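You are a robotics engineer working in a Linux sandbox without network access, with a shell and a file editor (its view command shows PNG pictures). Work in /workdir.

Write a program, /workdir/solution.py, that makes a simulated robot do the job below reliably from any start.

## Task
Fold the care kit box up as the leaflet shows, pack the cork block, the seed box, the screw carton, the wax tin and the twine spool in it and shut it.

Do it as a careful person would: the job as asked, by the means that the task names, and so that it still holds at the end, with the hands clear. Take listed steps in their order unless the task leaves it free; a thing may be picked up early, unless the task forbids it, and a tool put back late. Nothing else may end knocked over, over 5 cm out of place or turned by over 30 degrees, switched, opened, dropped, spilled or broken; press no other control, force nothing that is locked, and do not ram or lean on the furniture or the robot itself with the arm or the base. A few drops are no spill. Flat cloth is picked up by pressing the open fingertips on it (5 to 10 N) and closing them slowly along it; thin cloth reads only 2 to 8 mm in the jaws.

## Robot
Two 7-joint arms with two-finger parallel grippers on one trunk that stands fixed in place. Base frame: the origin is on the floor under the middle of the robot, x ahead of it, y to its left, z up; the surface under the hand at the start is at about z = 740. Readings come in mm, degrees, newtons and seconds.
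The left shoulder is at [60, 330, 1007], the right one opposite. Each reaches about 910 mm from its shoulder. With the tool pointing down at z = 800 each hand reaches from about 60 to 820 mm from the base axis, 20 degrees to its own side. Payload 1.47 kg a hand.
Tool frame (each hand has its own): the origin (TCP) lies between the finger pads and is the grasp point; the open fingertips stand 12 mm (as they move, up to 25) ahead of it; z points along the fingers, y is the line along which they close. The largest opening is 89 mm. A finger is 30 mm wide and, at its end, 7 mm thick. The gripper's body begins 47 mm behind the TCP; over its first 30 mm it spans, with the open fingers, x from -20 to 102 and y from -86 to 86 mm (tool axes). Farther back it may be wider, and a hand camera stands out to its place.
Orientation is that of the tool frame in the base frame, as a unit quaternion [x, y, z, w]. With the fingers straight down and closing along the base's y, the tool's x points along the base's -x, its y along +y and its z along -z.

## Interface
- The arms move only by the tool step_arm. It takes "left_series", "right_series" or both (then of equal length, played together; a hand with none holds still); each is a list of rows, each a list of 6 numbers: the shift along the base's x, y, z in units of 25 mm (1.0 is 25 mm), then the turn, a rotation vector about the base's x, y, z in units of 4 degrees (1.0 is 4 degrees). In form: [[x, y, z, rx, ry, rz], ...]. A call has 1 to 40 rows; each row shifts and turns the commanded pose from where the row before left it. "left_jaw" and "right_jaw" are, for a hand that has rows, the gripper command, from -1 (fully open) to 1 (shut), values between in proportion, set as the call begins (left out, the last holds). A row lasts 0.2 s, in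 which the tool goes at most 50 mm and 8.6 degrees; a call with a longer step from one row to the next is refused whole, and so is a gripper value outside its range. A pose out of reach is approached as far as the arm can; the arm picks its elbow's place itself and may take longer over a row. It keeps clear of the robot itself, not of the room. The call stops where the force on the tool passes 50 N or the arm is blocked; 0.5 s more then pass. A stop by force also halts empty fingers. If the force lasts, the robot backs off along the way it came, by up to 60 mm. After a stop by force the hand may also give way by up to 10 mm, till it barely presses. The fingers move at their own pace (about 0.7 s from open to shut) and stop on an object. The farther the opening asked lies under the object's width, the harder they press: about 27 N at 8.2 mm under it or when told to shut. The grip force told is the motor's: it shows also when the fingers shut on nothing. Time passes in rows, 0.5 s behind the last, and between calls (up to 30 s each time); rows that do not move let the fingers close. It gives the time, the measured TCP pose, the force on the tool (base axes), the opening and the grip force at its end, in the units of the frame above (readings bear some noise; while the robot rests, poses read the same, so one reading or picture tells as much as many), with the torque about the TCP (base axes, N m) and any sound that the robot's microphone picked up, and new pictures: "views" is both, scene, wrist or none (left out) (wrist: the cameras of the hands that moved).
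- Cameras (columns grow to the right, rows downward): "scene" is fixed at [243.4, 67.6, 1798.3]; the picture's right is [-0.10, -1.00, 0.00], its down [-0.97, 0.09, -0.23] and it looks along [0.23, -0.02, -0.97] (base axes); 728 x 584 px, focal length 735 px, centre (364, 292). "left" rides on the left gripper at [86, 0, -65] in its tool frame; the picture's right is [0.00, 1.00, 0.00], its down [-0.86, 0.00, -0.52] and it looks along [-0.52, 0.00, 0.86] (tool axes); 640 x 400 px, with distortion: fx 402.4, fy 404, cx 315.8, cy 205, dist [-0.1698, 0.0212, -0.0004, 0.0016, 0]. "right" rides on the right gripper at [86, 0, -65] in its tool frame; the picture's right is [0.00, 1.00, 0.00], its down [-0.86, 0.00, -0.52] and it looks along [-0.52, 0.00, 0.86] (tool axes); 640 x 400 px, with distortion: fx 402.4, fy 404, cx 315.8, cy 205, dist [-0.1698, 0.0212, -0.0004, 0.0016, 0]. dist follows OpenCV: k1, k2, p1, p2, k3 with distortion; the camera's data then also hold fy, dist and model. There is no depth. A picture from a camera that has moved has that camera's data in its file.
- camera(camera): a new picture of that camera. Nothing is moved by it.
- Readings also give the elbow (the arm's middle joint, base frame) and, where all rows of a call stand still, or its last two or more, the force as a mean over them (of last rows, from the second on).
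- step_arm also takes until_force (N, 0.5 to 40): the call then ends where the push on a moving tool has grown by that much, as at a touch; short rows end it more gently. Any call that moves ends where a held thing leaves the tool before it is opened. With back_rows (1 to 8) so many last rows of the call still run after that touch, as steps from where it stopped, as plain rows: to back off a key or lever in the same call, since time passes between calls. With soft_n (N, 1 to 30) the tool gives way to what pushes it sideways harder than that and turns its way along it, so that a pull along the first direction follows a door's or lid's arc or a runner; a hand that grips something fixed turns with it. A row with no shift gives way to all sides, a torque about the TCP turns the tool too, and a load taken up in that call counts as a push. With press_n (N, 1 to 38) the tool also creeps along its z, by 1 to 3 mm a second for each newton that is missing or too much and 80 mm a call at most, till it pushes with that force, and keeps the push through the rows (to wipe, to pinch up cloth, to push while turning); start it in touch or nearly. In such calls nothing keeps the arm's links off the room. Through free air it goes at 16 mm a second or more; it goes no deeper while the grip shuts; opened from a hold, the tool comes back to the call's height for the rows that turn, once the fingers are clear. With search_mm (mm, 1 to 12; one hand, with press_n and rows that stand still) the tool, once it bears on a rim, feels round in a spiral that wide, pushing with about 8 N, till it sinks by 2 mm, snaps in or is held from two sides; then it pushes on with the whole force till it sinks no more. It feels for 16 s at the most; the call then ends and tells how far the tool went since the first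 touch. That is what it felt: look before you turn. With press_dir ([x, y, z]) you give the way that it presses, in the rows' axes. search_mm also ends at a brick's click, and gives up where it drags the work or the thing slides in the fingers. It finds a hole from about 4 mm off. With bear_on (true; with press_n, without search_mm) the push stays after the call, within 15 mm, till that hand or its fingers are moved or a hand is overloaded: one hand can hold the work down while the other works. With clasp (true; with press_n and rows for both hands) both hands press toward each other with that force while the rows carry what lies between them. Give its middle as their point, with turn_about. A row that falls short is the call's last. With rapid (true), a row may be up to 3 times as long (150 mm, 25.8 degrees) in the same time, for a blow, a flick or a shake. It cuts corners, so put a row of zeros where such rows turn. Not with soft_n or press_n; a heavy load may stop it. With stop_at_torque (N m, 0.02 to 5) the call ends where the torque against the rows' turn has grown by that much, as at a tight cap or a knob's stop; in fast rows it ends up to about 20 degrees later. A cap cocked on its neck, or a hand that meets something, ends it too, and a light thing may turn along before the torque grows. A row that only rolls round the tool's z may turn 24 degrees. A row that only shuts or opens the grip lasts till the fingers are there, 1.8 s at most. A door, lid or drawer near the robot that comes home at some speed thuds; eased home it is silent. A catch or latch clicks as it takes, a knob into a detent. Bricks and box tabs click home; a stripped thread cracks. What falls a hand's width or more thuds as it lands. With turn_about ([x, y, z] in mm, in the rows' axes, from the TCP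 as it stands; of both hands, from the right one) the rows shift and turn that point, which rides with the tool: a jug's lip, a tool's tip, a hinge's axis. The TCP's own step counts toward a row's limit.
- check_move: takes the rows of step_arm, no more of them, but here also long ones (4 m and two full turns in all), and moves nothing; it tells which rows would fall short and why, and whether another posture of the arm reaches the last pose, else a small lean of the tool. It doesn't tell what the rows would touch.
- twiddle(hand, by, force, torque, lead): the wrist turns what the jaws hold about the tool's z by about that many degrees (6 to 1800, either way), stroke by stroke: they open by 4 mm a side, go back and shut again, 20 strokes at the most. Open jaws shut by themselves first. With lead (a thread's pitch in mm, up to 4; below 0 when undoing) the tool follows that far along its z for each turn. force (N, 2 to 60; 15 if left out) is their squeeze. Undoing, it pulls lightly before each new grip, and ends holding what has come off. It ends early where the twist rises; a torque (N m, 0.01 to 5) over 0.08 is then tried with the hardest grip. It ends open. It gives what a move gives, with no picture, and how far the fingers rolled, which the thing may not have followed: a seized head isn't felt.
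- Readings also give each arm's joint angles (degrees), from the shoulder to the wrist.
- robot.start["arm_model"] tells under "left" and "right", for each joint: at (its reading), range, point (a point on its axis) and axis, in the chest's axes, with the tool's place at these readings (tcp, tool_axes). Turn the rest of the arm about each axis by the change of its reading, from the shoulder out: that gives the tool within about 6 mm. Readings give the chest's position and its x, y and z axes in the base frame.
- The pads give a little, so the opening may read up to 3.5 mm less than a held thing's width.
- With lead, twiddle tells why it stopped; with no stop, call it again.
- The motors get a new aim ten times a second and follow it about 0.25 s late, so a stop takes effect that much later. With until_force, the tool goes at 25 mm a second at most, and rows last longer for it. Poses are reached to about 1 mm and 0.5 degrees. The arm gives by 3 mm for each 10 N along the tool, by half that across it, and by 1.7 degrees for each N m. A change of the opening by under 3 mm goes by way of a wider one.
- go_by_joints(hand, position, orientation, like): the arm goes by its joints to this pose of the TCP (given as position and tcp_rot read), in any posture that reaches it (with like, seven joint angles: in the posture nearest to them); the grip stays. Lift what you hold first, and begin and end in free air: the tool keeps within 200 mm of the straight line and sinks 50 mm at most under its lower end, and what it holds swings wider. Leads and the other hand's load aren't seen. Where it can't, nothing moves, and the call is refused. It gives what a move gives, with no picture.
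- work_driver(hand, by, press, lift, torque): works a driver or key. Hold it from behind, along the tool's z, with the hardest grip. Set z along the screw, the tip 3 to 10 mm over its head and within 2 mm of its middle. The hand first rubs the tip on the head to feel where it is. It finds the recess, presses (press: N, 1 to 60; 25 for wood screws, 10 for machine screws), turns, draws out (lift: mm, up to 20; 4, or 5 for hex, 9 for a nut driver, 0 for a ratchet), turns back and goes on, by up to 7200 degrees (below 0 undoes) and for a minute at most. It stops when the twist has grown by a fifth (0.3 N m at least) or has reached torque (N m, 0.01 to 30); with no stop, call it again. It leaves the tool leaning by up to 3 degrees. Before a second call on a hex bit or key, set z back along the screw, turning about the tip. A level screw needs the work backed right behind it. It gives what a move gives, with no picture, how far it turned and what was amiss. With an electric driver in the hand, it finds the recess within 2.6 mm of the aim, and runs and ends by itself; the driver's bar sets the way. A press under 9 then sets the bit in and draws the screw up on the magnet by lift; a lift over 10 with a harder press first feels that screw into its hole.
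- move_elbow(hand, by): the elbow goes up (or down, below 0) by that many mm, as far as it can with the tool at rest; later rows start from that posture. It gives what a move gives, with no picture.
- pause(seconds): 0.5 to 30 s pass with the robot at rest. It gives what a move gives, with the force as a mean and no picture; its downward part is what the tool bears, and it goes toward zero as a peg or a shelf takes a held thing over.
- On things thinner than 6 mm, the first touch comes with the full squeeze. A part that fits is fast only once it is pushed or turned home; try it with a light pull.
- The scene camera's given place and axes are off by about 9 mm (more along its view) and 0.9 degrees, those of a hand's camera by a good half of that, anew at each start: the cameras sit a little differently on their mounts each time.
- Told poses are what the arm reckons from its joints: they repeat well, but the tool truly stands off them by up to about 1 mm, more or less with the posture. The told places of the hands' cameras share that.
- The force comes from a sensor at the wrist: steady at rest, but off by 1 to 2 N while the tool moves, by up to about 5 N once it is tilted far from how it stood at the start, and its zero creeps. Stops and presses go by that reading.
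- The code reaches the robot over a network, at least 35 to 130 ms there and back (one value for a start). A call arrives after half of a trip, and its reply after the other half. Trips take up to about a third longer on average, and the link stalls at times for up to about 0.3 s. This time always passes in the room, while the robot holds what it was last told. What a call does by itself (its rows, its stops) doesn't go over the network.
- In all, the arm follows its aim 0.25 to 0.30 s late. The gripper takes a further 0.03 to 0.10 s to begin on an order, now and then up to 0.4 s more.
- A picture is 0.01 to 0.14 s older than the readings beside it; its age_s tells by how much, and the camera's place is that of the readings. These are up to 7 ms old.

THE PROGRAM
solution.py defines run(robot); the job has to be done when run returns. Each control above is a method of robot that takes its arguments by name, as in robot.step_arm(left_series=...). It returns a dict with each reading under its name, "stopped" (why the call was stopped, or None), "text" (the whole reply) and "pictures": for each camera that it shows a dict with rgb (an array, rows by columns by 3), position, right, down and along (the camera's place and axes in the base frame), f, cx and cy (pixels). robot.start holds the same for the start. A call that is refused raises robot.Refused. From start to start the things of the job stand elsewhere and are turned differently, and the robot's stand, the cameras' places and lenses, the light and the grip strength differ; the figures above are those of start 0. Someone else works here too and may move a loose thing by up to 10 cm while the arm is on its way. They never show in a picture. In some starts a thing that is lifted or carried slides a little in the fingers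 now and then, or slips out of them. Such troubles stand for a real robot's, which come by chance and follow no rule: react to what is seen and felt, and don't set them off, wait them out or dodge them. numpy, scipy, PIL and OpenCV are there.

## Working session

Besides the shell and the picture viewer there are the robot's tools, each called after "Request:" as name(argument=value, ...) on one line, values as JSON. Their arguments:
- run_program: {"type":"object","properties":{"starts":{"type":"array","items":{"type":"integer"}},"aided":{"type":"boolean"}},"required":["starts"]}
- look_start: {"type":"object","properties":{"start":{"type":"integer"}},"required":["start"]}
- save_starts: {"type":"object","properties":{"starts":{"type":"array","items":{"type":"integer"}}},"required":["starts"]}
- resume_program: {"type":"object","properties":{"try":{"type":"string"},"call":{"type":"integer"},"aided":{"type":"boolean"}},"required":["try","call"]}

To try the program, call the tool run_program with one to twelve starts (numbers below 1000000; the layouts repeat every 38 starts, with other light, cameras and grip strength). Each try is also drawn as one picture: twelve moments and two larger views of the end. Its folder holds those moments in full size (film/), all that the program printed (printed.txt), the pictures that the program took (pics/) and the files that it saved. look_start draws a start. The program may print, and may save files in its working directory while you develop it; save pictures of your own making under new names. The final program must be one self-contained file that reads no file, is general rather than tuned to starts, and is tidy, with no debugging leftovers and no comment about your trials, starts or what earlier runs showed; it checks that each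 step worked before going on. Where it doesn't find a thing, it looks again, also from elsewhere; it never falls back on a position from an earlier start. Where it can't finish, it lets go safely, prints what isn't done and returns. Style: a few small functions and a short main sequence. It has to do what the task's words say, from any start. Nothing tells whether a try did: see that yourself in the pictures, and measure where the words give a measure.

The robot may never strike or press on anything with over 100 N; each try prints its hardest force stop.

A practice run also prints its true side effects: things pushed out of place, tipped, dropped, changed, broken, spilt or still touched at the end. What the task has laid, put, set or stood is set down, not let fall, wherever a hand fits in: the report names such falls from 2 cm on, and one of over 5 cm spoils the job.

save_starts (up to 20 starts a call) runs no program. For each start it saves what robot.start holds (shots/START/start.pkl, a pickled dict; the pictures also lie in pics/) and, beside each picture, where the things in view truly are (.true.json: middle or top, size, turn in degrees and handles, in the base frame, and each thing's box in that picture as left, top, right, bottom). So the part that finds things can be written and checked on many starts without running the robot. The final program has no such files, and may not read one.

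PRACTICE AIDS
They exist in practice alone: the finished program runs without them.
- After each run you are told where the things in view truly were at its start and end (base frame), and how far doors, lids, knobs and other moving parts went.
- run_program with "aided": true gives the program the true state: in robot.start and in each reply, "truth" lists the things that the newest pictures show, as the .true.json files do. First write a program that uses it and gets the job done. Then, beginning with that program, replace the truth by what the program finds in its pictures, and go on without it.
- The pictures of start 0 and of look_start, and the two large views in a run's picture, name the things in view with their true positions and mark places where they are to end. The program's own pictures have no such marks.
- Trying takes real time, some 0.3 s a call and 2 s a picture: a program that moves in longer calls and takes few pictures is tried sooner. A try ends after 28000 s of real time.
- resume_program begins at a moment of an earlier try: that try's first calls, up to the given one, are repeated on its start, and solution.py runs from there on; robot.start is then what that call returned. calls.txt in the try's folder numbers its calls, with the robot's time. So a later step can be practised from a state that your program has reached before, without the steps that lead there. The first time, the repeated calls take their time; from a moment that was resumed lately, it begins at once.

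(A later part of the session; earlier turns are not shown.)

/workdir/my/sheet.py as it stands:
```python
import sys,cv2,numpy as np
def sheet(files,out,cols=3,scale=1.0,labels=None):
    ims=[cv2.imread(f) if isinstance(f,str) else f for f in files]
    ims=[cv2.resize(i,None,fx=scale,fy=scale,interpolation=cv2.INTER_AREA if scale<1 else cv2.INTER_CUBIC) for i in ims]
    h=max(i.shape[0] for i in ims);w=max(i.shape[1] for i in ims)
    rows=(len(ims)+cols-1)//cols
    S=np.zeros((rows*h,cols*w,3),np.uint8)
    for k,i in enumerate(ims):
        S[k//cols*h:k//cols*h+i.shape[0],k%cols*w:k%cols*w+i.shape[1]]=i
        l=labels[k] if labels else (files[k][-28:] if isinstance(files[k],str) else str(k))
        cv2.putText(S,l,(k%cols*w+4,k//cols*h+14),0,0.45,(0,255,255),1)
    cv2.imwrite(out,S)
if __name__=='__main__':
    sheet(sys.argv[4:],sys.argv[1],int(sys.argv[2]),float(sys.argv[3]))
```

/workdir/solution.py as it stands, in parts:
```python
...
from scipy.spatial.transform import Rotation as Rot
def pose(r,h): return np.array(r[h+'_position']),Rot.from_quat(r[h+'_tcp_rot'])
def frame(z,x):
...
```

View /workdir/my/a.png

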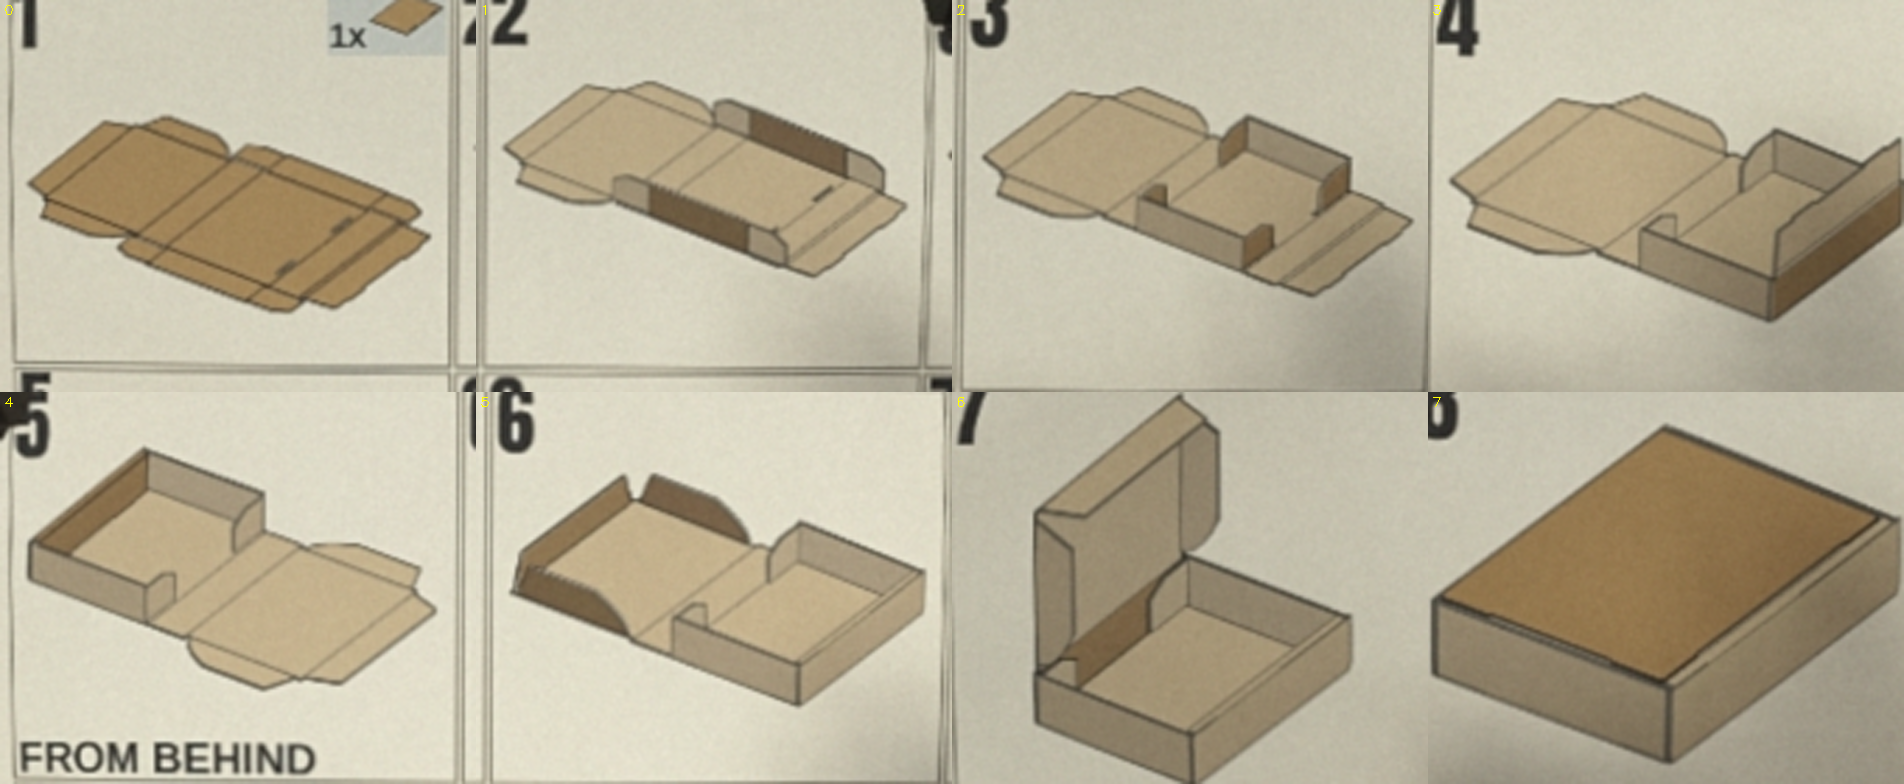

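View /workdir/my/b.png

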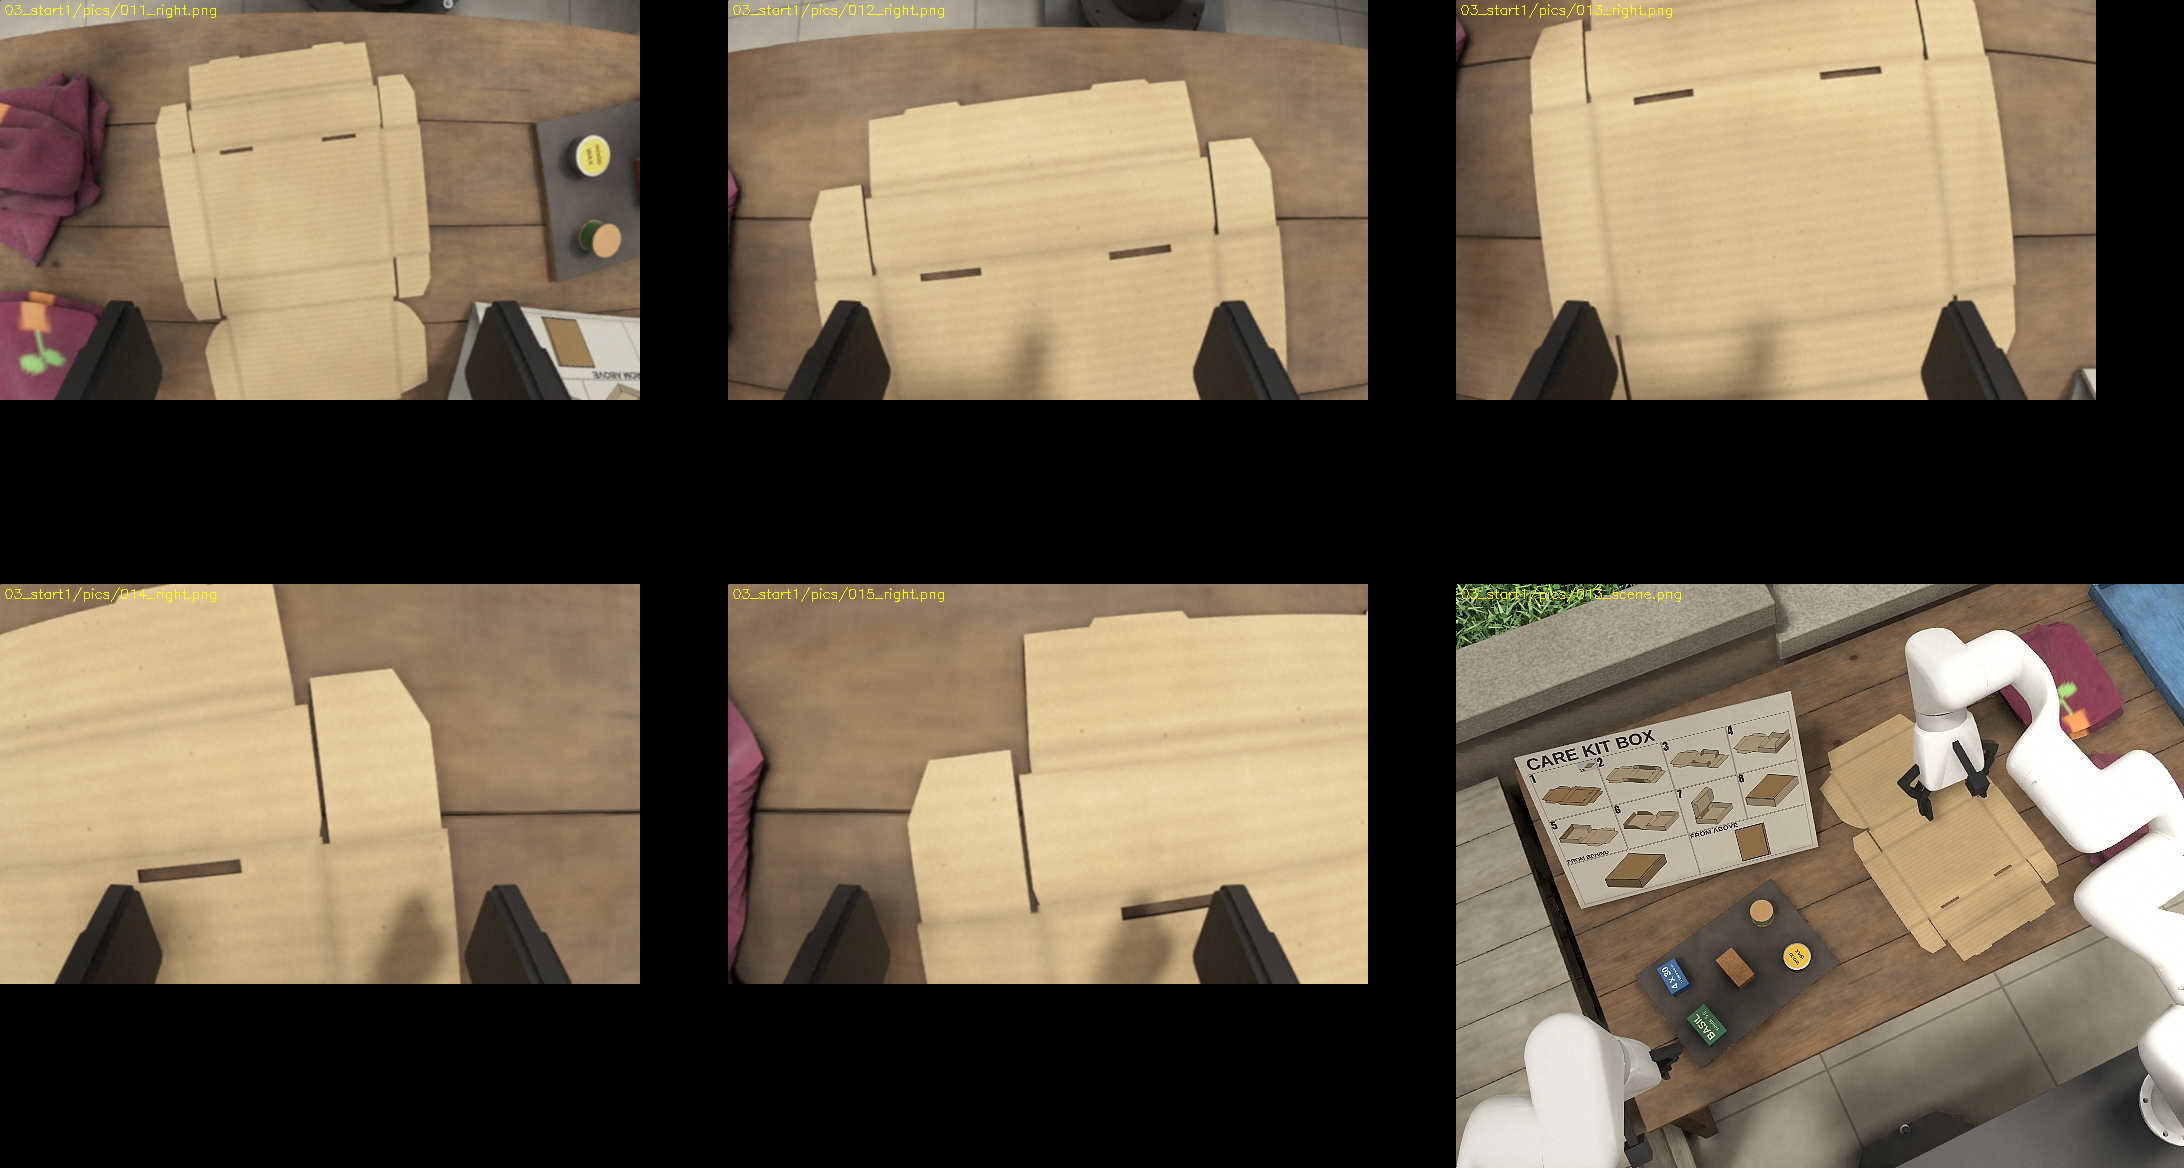

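View /workdir/runs/003_start1/film.png

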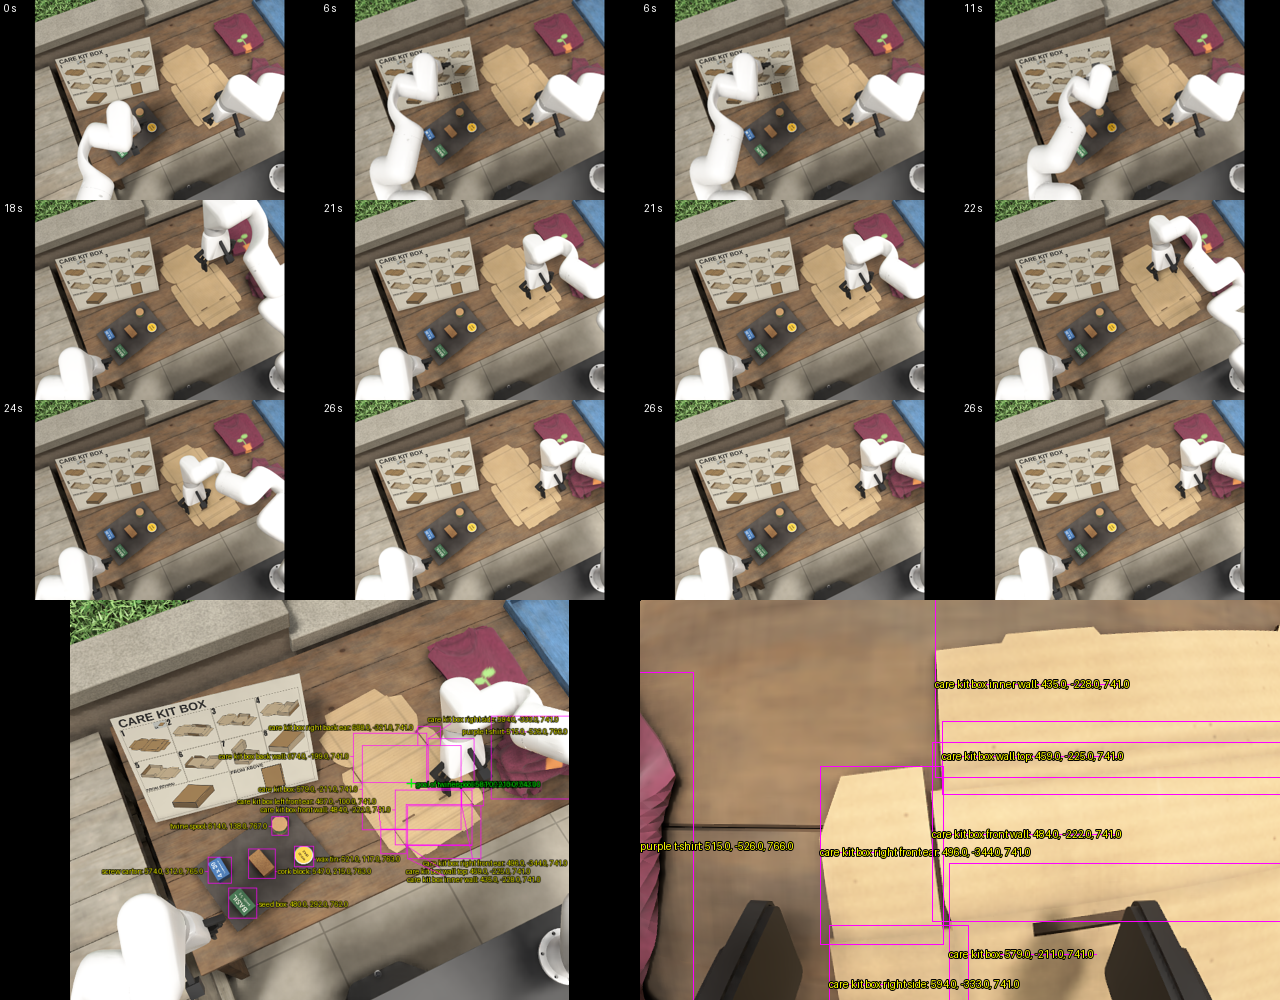

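```bash
cd /workdir; cat > my/cam.py <<'E'
import json,cv2,numpy as np
def load(f):
    c=json.load(open(f[:-4]+'.json')); c={k:(np.array(v) if isinstance(v,list) else v) for k,v in c.items()}
    c['rgb']=cv2.imread(f)[:,:,::-1].copy(); return c
def project(c,P):
    d=np.asarray(P,float)-c['position']
    z=d@c['along'];x=d@c['right']/z;y=d@c['down']/z
    if 'dist' in c:
        k1,k2,p1,p2,k3=c['dist'];r=np.minimum(x*x+y*y,1.6);s=1+k1*r+k2*r*r+k3*r**3
        x,y=x*s+2*p1*x*y+p2*(r+2*x*x),y*s+p1*(r+2*y*y)+2*p2*x*y
    return np.stack([c['cx']+c['f']*x,c['cy']+c.get('fy',c['f'])*y],-1)
def ortho(c,o,yaw,xr,yr,z,s):
    a=np.radians(yaw);U=np.array([np.cos(a),np.sin(a),0]);V=np.array([-np.sin(a),np.cos(a),0])
    u=np.arange(xr[1],xr[0],-1/s);v=np.arange(yr[1],yr[0],-1/s)
    P=np.array([o[0],o[1],z])+u[:,None,None]*U+v[None,:,None]*V
    q=project(c,P).astype(np.float32)
    return cv2.remap(c['rgb'],q[...,0],q[...,1],cv2.INTER_CUBIC)
def grid(im,xr,yr,s,step=10):
    im=im.copy();g=im.copy()
    for u in range(int(np.ceil(xr[0]/step))*step,int(xr[1]),step):
        y=int(round((xr[1]-u)*s));cv2.line(g,(0,y),(im.shape[1],y),(0,0,255) if u%50 else (255,0,0),1)
        if u%20==0: cv2.putText(im,str(u),(0,y+4),0,.4,(255,255,255),1);cv2.putText(g,str(u),(0,y+4),0,.4,(255,255,255),1)
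    for v in range(int(np.ceil(yr[0]/step))*step,int(yr[1]),step):
        x=int(round((yr[1]-v)*s));cv2.line(g,(x,0),(x,im.shape[0]),(0,0,255) if v%50 else (255,0,0),1)
        if v%20==0: cv2.putText(im,str(v),(x-10,12),0,.4,(255,255,255),1);cv2.putText(g,str(v),(x-10,12),0,.4,(255,255,255),1)
    return cv2.addWeighted(im,.75,g,.25,0)
E
python3 -c "
import sys;sys.path.insert(0,'my')
from cam import *
c=load('runs/003_start1/pics/012_right.png')
a=grid(ortho(c,[579,-211],7,[-180,-20],[-160,160],742.5,4),[-180,-20],[-160,160],4)
c=load('runs/003_start1/pics/011_right.png')
b=grid(ortho(c,[579,-211],7,[40,300],[-160,160],742.5,4),[40,300],[-160,160],4)
cv2.imwrite('my/a.png',np.vstack([b,a])[:,:,::-1])
"
```

```text
(no output)
```

View /workdir/my/a.png

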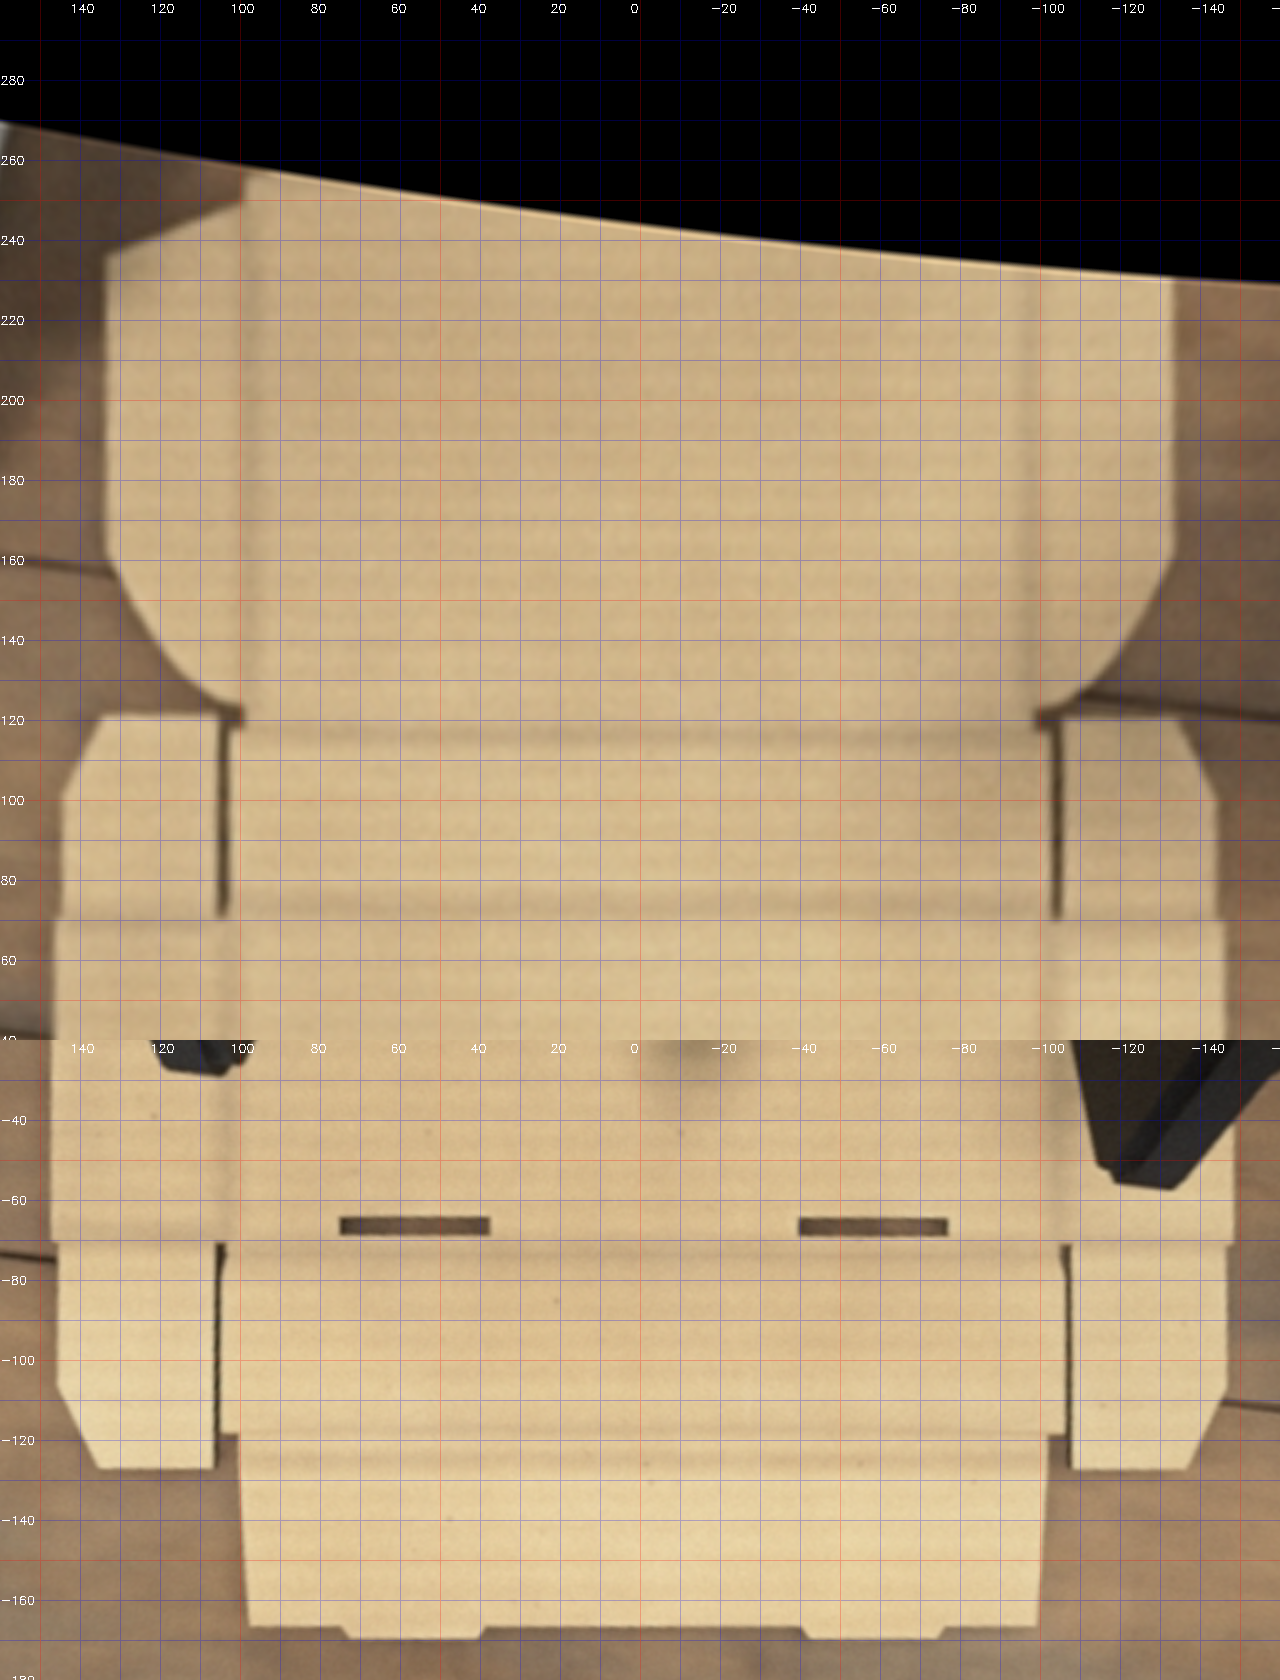

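```bash
cd /workdir; pip list 2>/dev/null | head -40; cat > solution.py <<'E'
import numpy as np
from scipy.spatial.transform import Rotation as Rot
def pose(r,h): return np.array(r[h+'_position']),Rot.from_quat(r[h+'_tcp_rot'])
def frame(z,x):
    z=np.array(z,float);z/=np.linalg.norm(z);x=np.array(x,float);x-=z*(x@z);x/=np.linalg.norm(x)
    return Rot.from_matrix(np.c_[x,np.cross(z,x),z])
def go(robot,r,h,p,R,views='none',jaw=None):
    p0,R0=pose(r,h);dp=np.array(p)-p0;dr=np.degrees((R*R0.inv()).as_rotvec())
    n=int(max(np.linalg.norm(dp)/35,np.linalg.norm(dr)/7))+1
    kw={h+'_series':[list(np.r_[dp/25/n,dr/4/n])]*n+[[0]*6]*4,'views':views}
    if jaw is not None: kw[h+'_jaw']=jaw
    r=robot.step_arm(**kw);print(h,r[h+'_position'],r[h+'_tcp_rot'],r[h+'_finger_gap'],r['stopped']);return r
def camto(pos,along,down):
    along=np.array(along,float);along/=np.linalg.norm(along)
    C=frame(along,down)
    T=frame([-.52,0,.86],[-.86,0,-.52])
    R=C*T.inv()
    return np.array(pos)-R.apply([86,0,-65]),R
def run(robot):
    r=robot.start
    r=go(robot,r,'right',[450,-150,1000],frame([0,0,-1],[-1,0,0]))
    r=go(robot,r,'left',[420,300,1050],frame([0,-1,-1],[0,1,0]))
    p,R=camto([450,150,1000],[0,-1,0],[0,0,1])
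    r=go(robot,r,'left',p,R)
    robot.camera(camera='left')
    r=go(robot,r,'right',[450,-150,900],frame([0,0,-1],[0,-1,0]))
    robot.camera(camera='left')
    r=go(robot,r,'right',[450,-50,990],frame([0,0,-1],[0,-1,0]))
    robot.camera(camera='left')
    for j in (0,1):
        r=go(robot,r,'right',[450,-50,990],frame([0,0,-1],[0,-1,0]),jaw=j)
        robot.camera(camera='left')
    r=go(robot,r,'right',[450,-150,900],frame([0,0,-1],[0,-1,0]))
    robot.camera(camera='left')
    r=go(robot,r,'right',[450,-150,900],frame([0,0,-1],[-1,0,0]))
    robot.camera(camera='left')
    r=go(robot,r,'right',[450,-60,980],frame([0,0,-1],[-1,0,0]))
    robot.camera(camera='left')
    print(r['text'])
E
```

```text
(no output)
```

Request:
run_program(starts=[6])

```text
start 6: the program ran to its end; ended at 21 s after 18 calls; force stops 0; side effects: none; picture: runs/004_start6/film.png
truly, at the start (base frame, mm): care kit box middle [490.0, -221.0, 741.0], turned -83.0 degrees; cork block middle [534.0, 109.0, 763.0], turned -172.0 degrees; care kit box inside top [492.0, -220.0, 743.0], turned -83.0 degrees; seed box middle [590.0, 24.0, 762.0], turned -171.0 degrees; screw carton middle [494.0, 17.0, 765.0], turned -180.0 degrees; wax tin middle [573.0, 203.0, 763.0], turned -175.0 degrees; twine spool middle [477.0, 194.0, 767.0], turned -175.0 degrees; goods board middle [533.0, 111.0, 746.0], turned -175.0 degrees; care kit box front wall middle [395.0, -232.0, 741.0], turned to -0.0 degrees (shut 90.0, open 0.0); care kit box left front ear middle [378.0, -110.0, 741.0], turned to -0.0 degrees (shut 90.0, open 0.0); care kit box wall top middle [370.0, -235.0, 741.0], turned to -0.0 degrees (shut 90.0, open 0.0); care kit box left side middle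 [476.0, -98.0, 741.0], turned to 0.0 degrees (shut 90.0, open 0.0); care kit box inner wall middle [346.0, -237.0, 741.0], turned to -0.0 degrees (shut 90.0, open 0.0); care kit box back wall middle [585.0, -210.0, 741.0], turned to -0.0 degrees (shut 90.0, open 0.0); care kit box left back ear middle [570.0, -88.0, 741.0], turned to 0.0 degrees (shut 90.0, open 0.0); care kit box right front ear middle [407.0, -354.0, 741.0], turned to -0.0 degrees (shut 90.0, open 0.0)
truly, at the end (base frame, mm): care kit box middle [490.0, -221.0, 741.0], turned -83.0 degrees; cork block middle [534.0, 109.0, 763.0], turned -172.0 degrees; care kit box inside top [492.0, -220.0, 743.0], turned -83.0 degrees; seed box middle [590.0, 24.0, 762.0], turned -171.0 degrees; screw carton middle [494.0, 17.0, 765.0], turned -180.0 degrees; wax tin middle [573.0, 203.0, 763.0], turned -175.0 degrees; twine spool middle [477.0, 194.0, 767.0], turned -175.0 degrees; care kit box left side middle [476.0, -98.0, 741.0], turned to 0.0 degrees (shut 90.0, open 0.0); care kit box left front ear middle [378.0, -110.0, 741.0], turned to -0.0 degrees (shut 90.0, open 0.0); care kit box left back ear middle [570.0, -88.0, 741.0], turned to 0.0 degrees (shut 90.0, open 0.0); care kit box front wall middle [395.0, -232.0, 741.0], turned to -0.0 degrees (shut 90.0, open 0.0); goods board middle [533.0, 111.0, 746.0], turned -175.0 degrees; care kit box wall top middle [370.0, -235.0, 741.0], turned to -0.0 degrees (shut 90.0, open 0.0); care kit box back wall middle [585.0, -210.0, 741.0], turned to -0.0 degrees (shut 90.0, open 0.0); care kit box inner wall middle [346.0, -237.0, 741.0], turned to -0.0 degrees (shut 90.0, open 0.0); care kit box left lid wing middle [665.0, -86.0, 741.0], turned to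 0.0 degrees (shut 90.0, open 0.0)
truly, parts that move: care kit box front wall turns from 90 (shut) to 0 (open) degrees: -0 at the start, -0 to -0 on the way, -0 at the end; care kit box left front ear turns from 90 (shut) to 0 (open) degrees: -0 at the start, -0 to -0 on the way, -0 at the end; care kit box wall top turns from 90 (shut) to 0 (open) degrees: -0 at the start, -0 to -0 on the way, -0 at the end; care kit box left side turns from 90 (shut) to 0 (open) degrees: 0 at the start, 0 to 0 on the way, 0 at the end; care kit box inner wall turns from 90 (shut) to 0 (open) degrees: -0 at the start, -0 to -0 on the way, -0 at the end; care kit box back wall turns from 90 (shut) to 0 (open) degrees: -0 at the start, -0 to -0 on the way, -0 at the end; care kit box left back ear turns from 90 (shut) to 0 (open) degrees: 0 at the start, 0 to 0 on the way, 0 at the end; care kit box right front ear turns from 90 (shut) to 0 (open) degrees: -0 at the start, -0 to -0 on the way, -0 at the end
right [449.7, -150.2, 1000.0] [0.0, 1.0, 0.0, 0.0] 88.8 None
left [420.4, 264.6, 1039.0] [0.487, 0.825, -0.202, 0.201] 88.8 None
left [421.4, 253.0, 1039.9] [0.493, 0.819, -0.21, 0.207] 88.8 None
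right [447.7, -150.3, 915.1] [-0.612, 0.791, 0.005, 0.0] 88.8 None
right [445.8, -131.9, 928.7] [-0.625, 0.781, 0.004, -0.001] 88.8 None
right [445.7, -127.2, 932.4] [-0.631, 0.776, 0.003, -0.002] 44.4 None
right [446.2, -125.0, 933.9] [-0.633, 0.774, 0.004, -0.005] 0.0 None
right [446.2, -124.9, 933.8] [-0.633, 0.774, 0.004, -0.005] 0.0 None
right [449.5, -149.9, 900.4] [0.001, 1.0, 0.0, -0.001] 0.0 None
right [449.3, -59.8, 979.8] [0.001, 1.0, 0.0, -0.001] 0.0 None
t: 20.8
left_position: [422.1, 252.6, 1039.3]
left_tcp_rot: [0.492, 0.819, -0.21, 0.207]
left_contact_force: [0.4, 0.0, 0.3]
left_mean force: [0.25, -0.29, 0.21]
left_wrist_torque: [-0.01, 0.07, -0.05]
left_finger_gap: 88.8
left_grip_force: 0.0
left_joint angles: [113.7, -115.8, -40.1, 132.3, -66.9, 109.8, -175.5]
left_elbow: [203.9, 574.1, 915.8]
right_position: [449.3, -59.8, 979.8]
right_tcp_rot: [0.001, 1.0, 0.0, -0.001]
right_contact_force: [0.3, 0.0, -0.1]
right_mean force: [0.31, 0.22, 0.19]
right_wrist_torque: [0.0, 0.05, 0.0]
right_finger_gap: 0.0
right_grip_force: 22.6
right_joint angles: [152.8, -86.4, -59.7, 107.3, -76.2, 117.5, -95.4]
right_elbow: [339.1, -422.0, 1052.0]
right joints allow a turn about the tool's z of: [320.0, -80.0]
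chest position: [0.0, -0.1, 1007.0]
chest axes: [[1.0, 0.0, 0.0], [0.0, 1.0, 0.0], [0.0, 0.0, 1.0]]
```

```bash
cd /workdir; cat runs/004_start6/calls.txt | tr '\n' ';'; python3 my/sheet.py my/a.png 3 1 runs/004_start6/pics/0*[1-9]_left.png runs/004_start6/film/05*; python3 -c "import mujoco" ; which gcc g++ cc; python3 -c "import matplotlib"
```

```text
1 2.0 s step_arm;2 5.6 s step_arm;3 7.2 s step_arm;4 7.2 s camera;5 10.4 s step_arm;6 10.4 s camera;7 11.2 s step_arm;8 11.2 s camera;9 12.6 s step_arm;10 12.6 s camera;11 13.9 s step_arm;12 14.0 s camera;13 14.8 s step_arm;14 14.8 s camera;15 18.6 s step_arm;16 18.6 s camera;17 20.8 s step_arm;18 20.9 s camera;which: no gcc in (/usr/local/sbin:/usr/local/bin:/usr/sbin:/usr/bin:/sbin:/bin)
which: no g++ in (/usr/local/sbin:/usr/local/bin:/usr/sbin:/usr/bin:/sbin:/bin)
which: no cc in (/usr/local/sbin:/usr/local/bin:/usr/sbin:/usr/bin:/sbin:/bin)
Traceback (most recent call last):
  File "<string>", line 1, in <module>
    import matplotlib
ModuleNotFoundError: No module named 'matplotlib'
```

View /workdir/my/a.png

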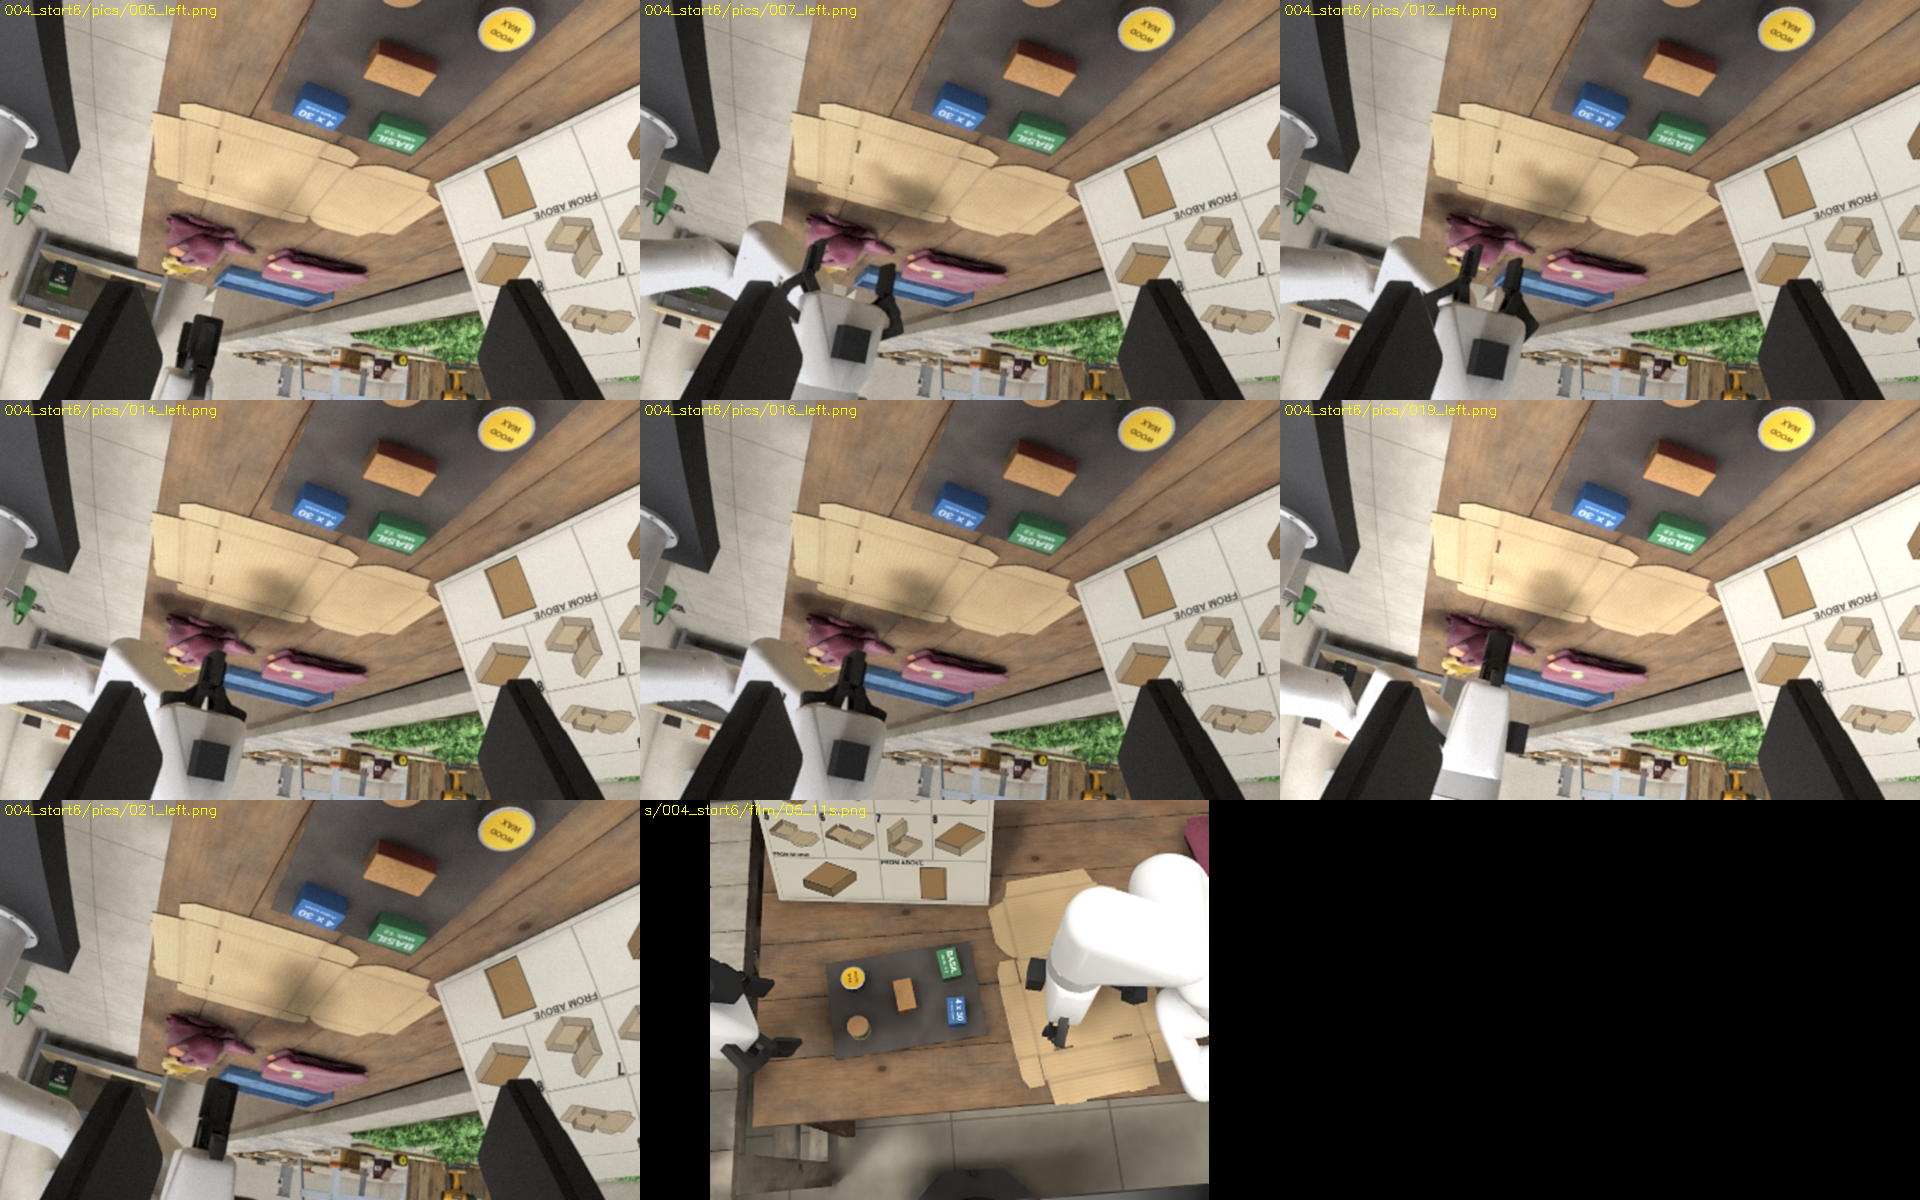

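```bash
cd /workdir; grep -i -E "reach|short|limit" runs/004_start6/printed.txt | head; cat > my/lib.py <<'E'
import numpy as np
from scipy.spatial.transform import Rotation as Rot
np.set_printoptions(precision=1,suppress=True,linewidth=200)
def unit(v):
    v=np.array(v,float);return v/np.linalg.norm(v)
def frame(z,x):
    z=unit(z);x=np.array(x,float);x=unit(x-z*(x@z))
    return np.c_[x,np.cross(z,x),z]
def rot(axis,deg): return Rot.from_rotvec(unit(axis)*np.radians(deg)).as_matrix()
def rotvec(M): return np.degrees(Rot.from_matrix(M).as_rotvec())
class Kin:
    def __init__(s,m,chest=(0,0,1007)):
        s.at=np.array(m['at']);s.rng=np.array(m['range']);s.pt=np.array(m['point'])+chest
        s.ax=np.array([unit(a) for a in m['axis']]);s.tcp=np.array(m['tcp'])+chest
        s.R=Rot.from_matrix(np.array(m['tool_axes']).T).as_matrix()
    def fk(s,q):
        Ms=Rot.from_rotvec(s.ax*np.radians(q-s.at)[:,None]).as_matrix()
        R=np.eye(3);t=np.zeros(3);P=np.zeros((7,3));A=np.zeros((7,3))
        for i in range(7):
            P[i]=R@s.pt[i]+t;A[i]=R@s.ax[i]
            t=t+R@(s.pt[i]-Ms[i]@s.pt[i]);R=R@Ms[i]
        return R@s.tcp+t,R@s.R,P,A
    def ik(s,p,R,q,it=60,margin=3,pull=0.1):
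        q=np.array(q,float)
        for k in range(it):
            p0,R0,P,A=s.fk(q)
            e=np.r_[p-p0,200*np.radians(rotvec(R@R0.T))]
            if np.linalg.norm(e)<.3 and k>3: break
            J=np.vstack([np.cross(A,p0-P).T,200*A.T])
            Ji=J.T@np.linalg.inv(J@J.T+100*np.eye(6))
            d=np.degrees(Ji@e)
            if k<it-10:
                n=np.zeros(7);n[2]=-q[2]*pull;d+=(np.eye(7)-Ji@J)@n
            d*=min(1,15/max(abs(d).max(),1e-9))
            q=np.clip(q+d,s.rng[:,0]+margin,s.rng[:,1]-margin)
        return q,np.linalg.norm(e)
    def solve(s,p,R):
        best=None
        for j7 in (0,-130,130):
            az=np.degrees(np.arctan2(p[1]-s.pt[0][1],p[0]-s.pt[0][0]))*s.ax[0][2]
            q,e=s.ik(p,R,[az,30,0,90,0,60,j7])
            if best is None or e<best[1]-.5: best=(q,e)
            if e<1: break
        return best
class Bot:
    def __init__(s,robot):
        s.robot=robot;s.r=robot.start;s.n=0
        s.cmd={h:s.pose(h) for h in ('left','right')}
        if 'arm_model' in robot.start: s.kin={h:Kin(robot.start['arm_model'][h]) for h in ('left','right')}
        s.truth={};s.take(s.r)
    def pose(s,h): return np.array(s.r[h+'_position']),Rot.from_quat(s.r[h+'_tcp_rot']).as_matrix()
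    def force(s,h): return np.array(s.r.get(h+'_mean force',s.r[h+'_contact_force']))
    def take(s,r):
        if 'left_position' in r: s.r=r
        t=r.get('truth')
        if t:
            for x in (t['things'] if isinstance(t,dict) else t): s.truth[x['name'].replace('care kit box ','')]=dict(x,t=r.get('t'))
        for l in r['text'].split('\n'):
            if any(w in l for w in ('reach','sound','short','click','thud','stopp','heard')): print('   !',l[:260])
        return r
    def call(s,name,**kw):
        s.n+=1
        return s.take(getattr(s.robot,name)(**kw))
    def joints(s,h,p,R,like=None):
        if like is None:
            like,e=s.kin[h].solve(np.array(p,float),R);print('like',like,e)
        s.call('go_by_joints',hand=h,position=[float(x) for x in p],orientation=Rot.from_matrix(R).as_quat().tolist(),like=[float(x) for x in like])
        s.cmd[h]=s.pose(h)
    def move(s,left=None,right=None,mm=35,deg=7,jaw=None,rest=0,base='meas',**kw):
        paths={h:([w] if isinstance(w,tuple) else w) for h,w in (('left',left),('right',right)) if w is not None}
        cur={h:(s.pose(h) if base=='meas' else s.cmd[h]) for h in paths};rows={h:[] for h in paths}
        for k in range(max(map(len,paths.values()))):
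            d={}
            for h,w in paths.items():
                p,R=w[min(k,len(w)-1)];p=np.array(p,float);d[h]=(p-cur[h][0],rotvec(R@cur[h][1].T));cur[h]=(p,R)
            n=max(1,int(np.ceil(max(max(np.linalg.norm(a)/mm,np.linalg.norm(b)/deg) for a,b in d.values()))))
            for h,(a,b) in d.items(): rows[h]+=[np.r_[a/25/n,b/4/n].tolist()]*n
        for h in rows: rows[h]+=[[0]*6]*rest
        N=len(next(iter(rows.values())))
        for i in range(0,N,40):
            a={h+'_series':rows[h][i:i+40] for h in rows}
            if jaw is not None and i==0:
                for h in rows:
                    j=jaw.get(h) if isinstance(jaw,dict) else jaw
                    if j is not None: a[h+'_jaw']=float(j)
            k2=dict(kw)
            if i+40<N: k2.pop('views',None)
            s.call('step_arm',**a,**k2)
            if s.r['stopped']: print('   stopped:',s.r['stopped']);break
        for h in rows: s.cmd[h]=s.pose(h) if s.r['stopped'] else cur[h]
        return s.r
    def still(s,h,n=2,jaw=None,**kw):
        if jaw is not None: kw[h+'_jaw']=float(jaw)
        return s.call('step_arm',**{h+'_series':[[0]*6]*n},**kw)
    def look(s,c='scene'): return s.call('camera',camera=c)
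    def angles(s):
        return {k:v['now'] for k,v in s.truth.items() if 'now' in v and abs(v['now'])>.4}
class Frame:
    def __init__(s,o,yaw): s.o=np.array([o[0],o[1],740.]);s.yaw=yaw;s.M=rot([0,0,1],yaw)
    def __call__(s,p,R): return (s.o+s.M@np.array(p,float),s.M@R)
    def inv(s,p): return s.M.T@(np.array(p)-s.o)
def true_box(b):
    t=b.truth['care kit box'];return Frame(t['centre'],t['yaw']+90)
def show(b,B,h,tag=''):
    print(b.n,tag,h,B.inv(b.pose(h)[0]),'F',B.M.T@b.force(h),'gap',b.r[h+'_finger_gap'],'t',b.r['t'])
def state(b,tag='',c='scene'):
    b.look(c);t=b.truth['care kit box'];print(b.n,tag,'BOX',t['centre'],t['yaw'],t['tilt'],b.angles())
E
cat > my/e1.py <<'E'
def run(robot):
    b=Bot(robot);B=true_box(b)
    DL=frame([0,-.35,-1],[0,1,0]);DR=frame([0,0,-1],[0,-1,0])
    b.joints('left',*B([0,250,250],DL));b.joints('right',*B([0,-175,200],DR))
    b.move(left=B([0,40,60],DL),right=B([0,-175,45],DR),jaw=1,rest=2)
    b.move(left=B([0,40,10],DL),mm=4,until_force=4);show(b,B,'left','touch')
    b.still('left',8,press_n=15,bear_on=True);show(b,B,'left','press')
    print(b.r['text'])
    b.move(right=B([0,-175,10],DR),mm=3,until_force=3);show(b,B,'right','touch')
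    b.still('right');show(b,B,'right')
    for k in range(4):
        b.call('step_arm',right_series=[[0,0,.5/25,0,0,0],[0]*6,[0]*6,[0]*6]);show(b,B,'right','up')
    z=B.inv(b.pose('right')[0])[2]
    print(b.r['text'])
    state(b)
    b.look('right');b.look('left')
E
cat my/lib.py my/e1.py > solution.py
```

```text
(no output)
```

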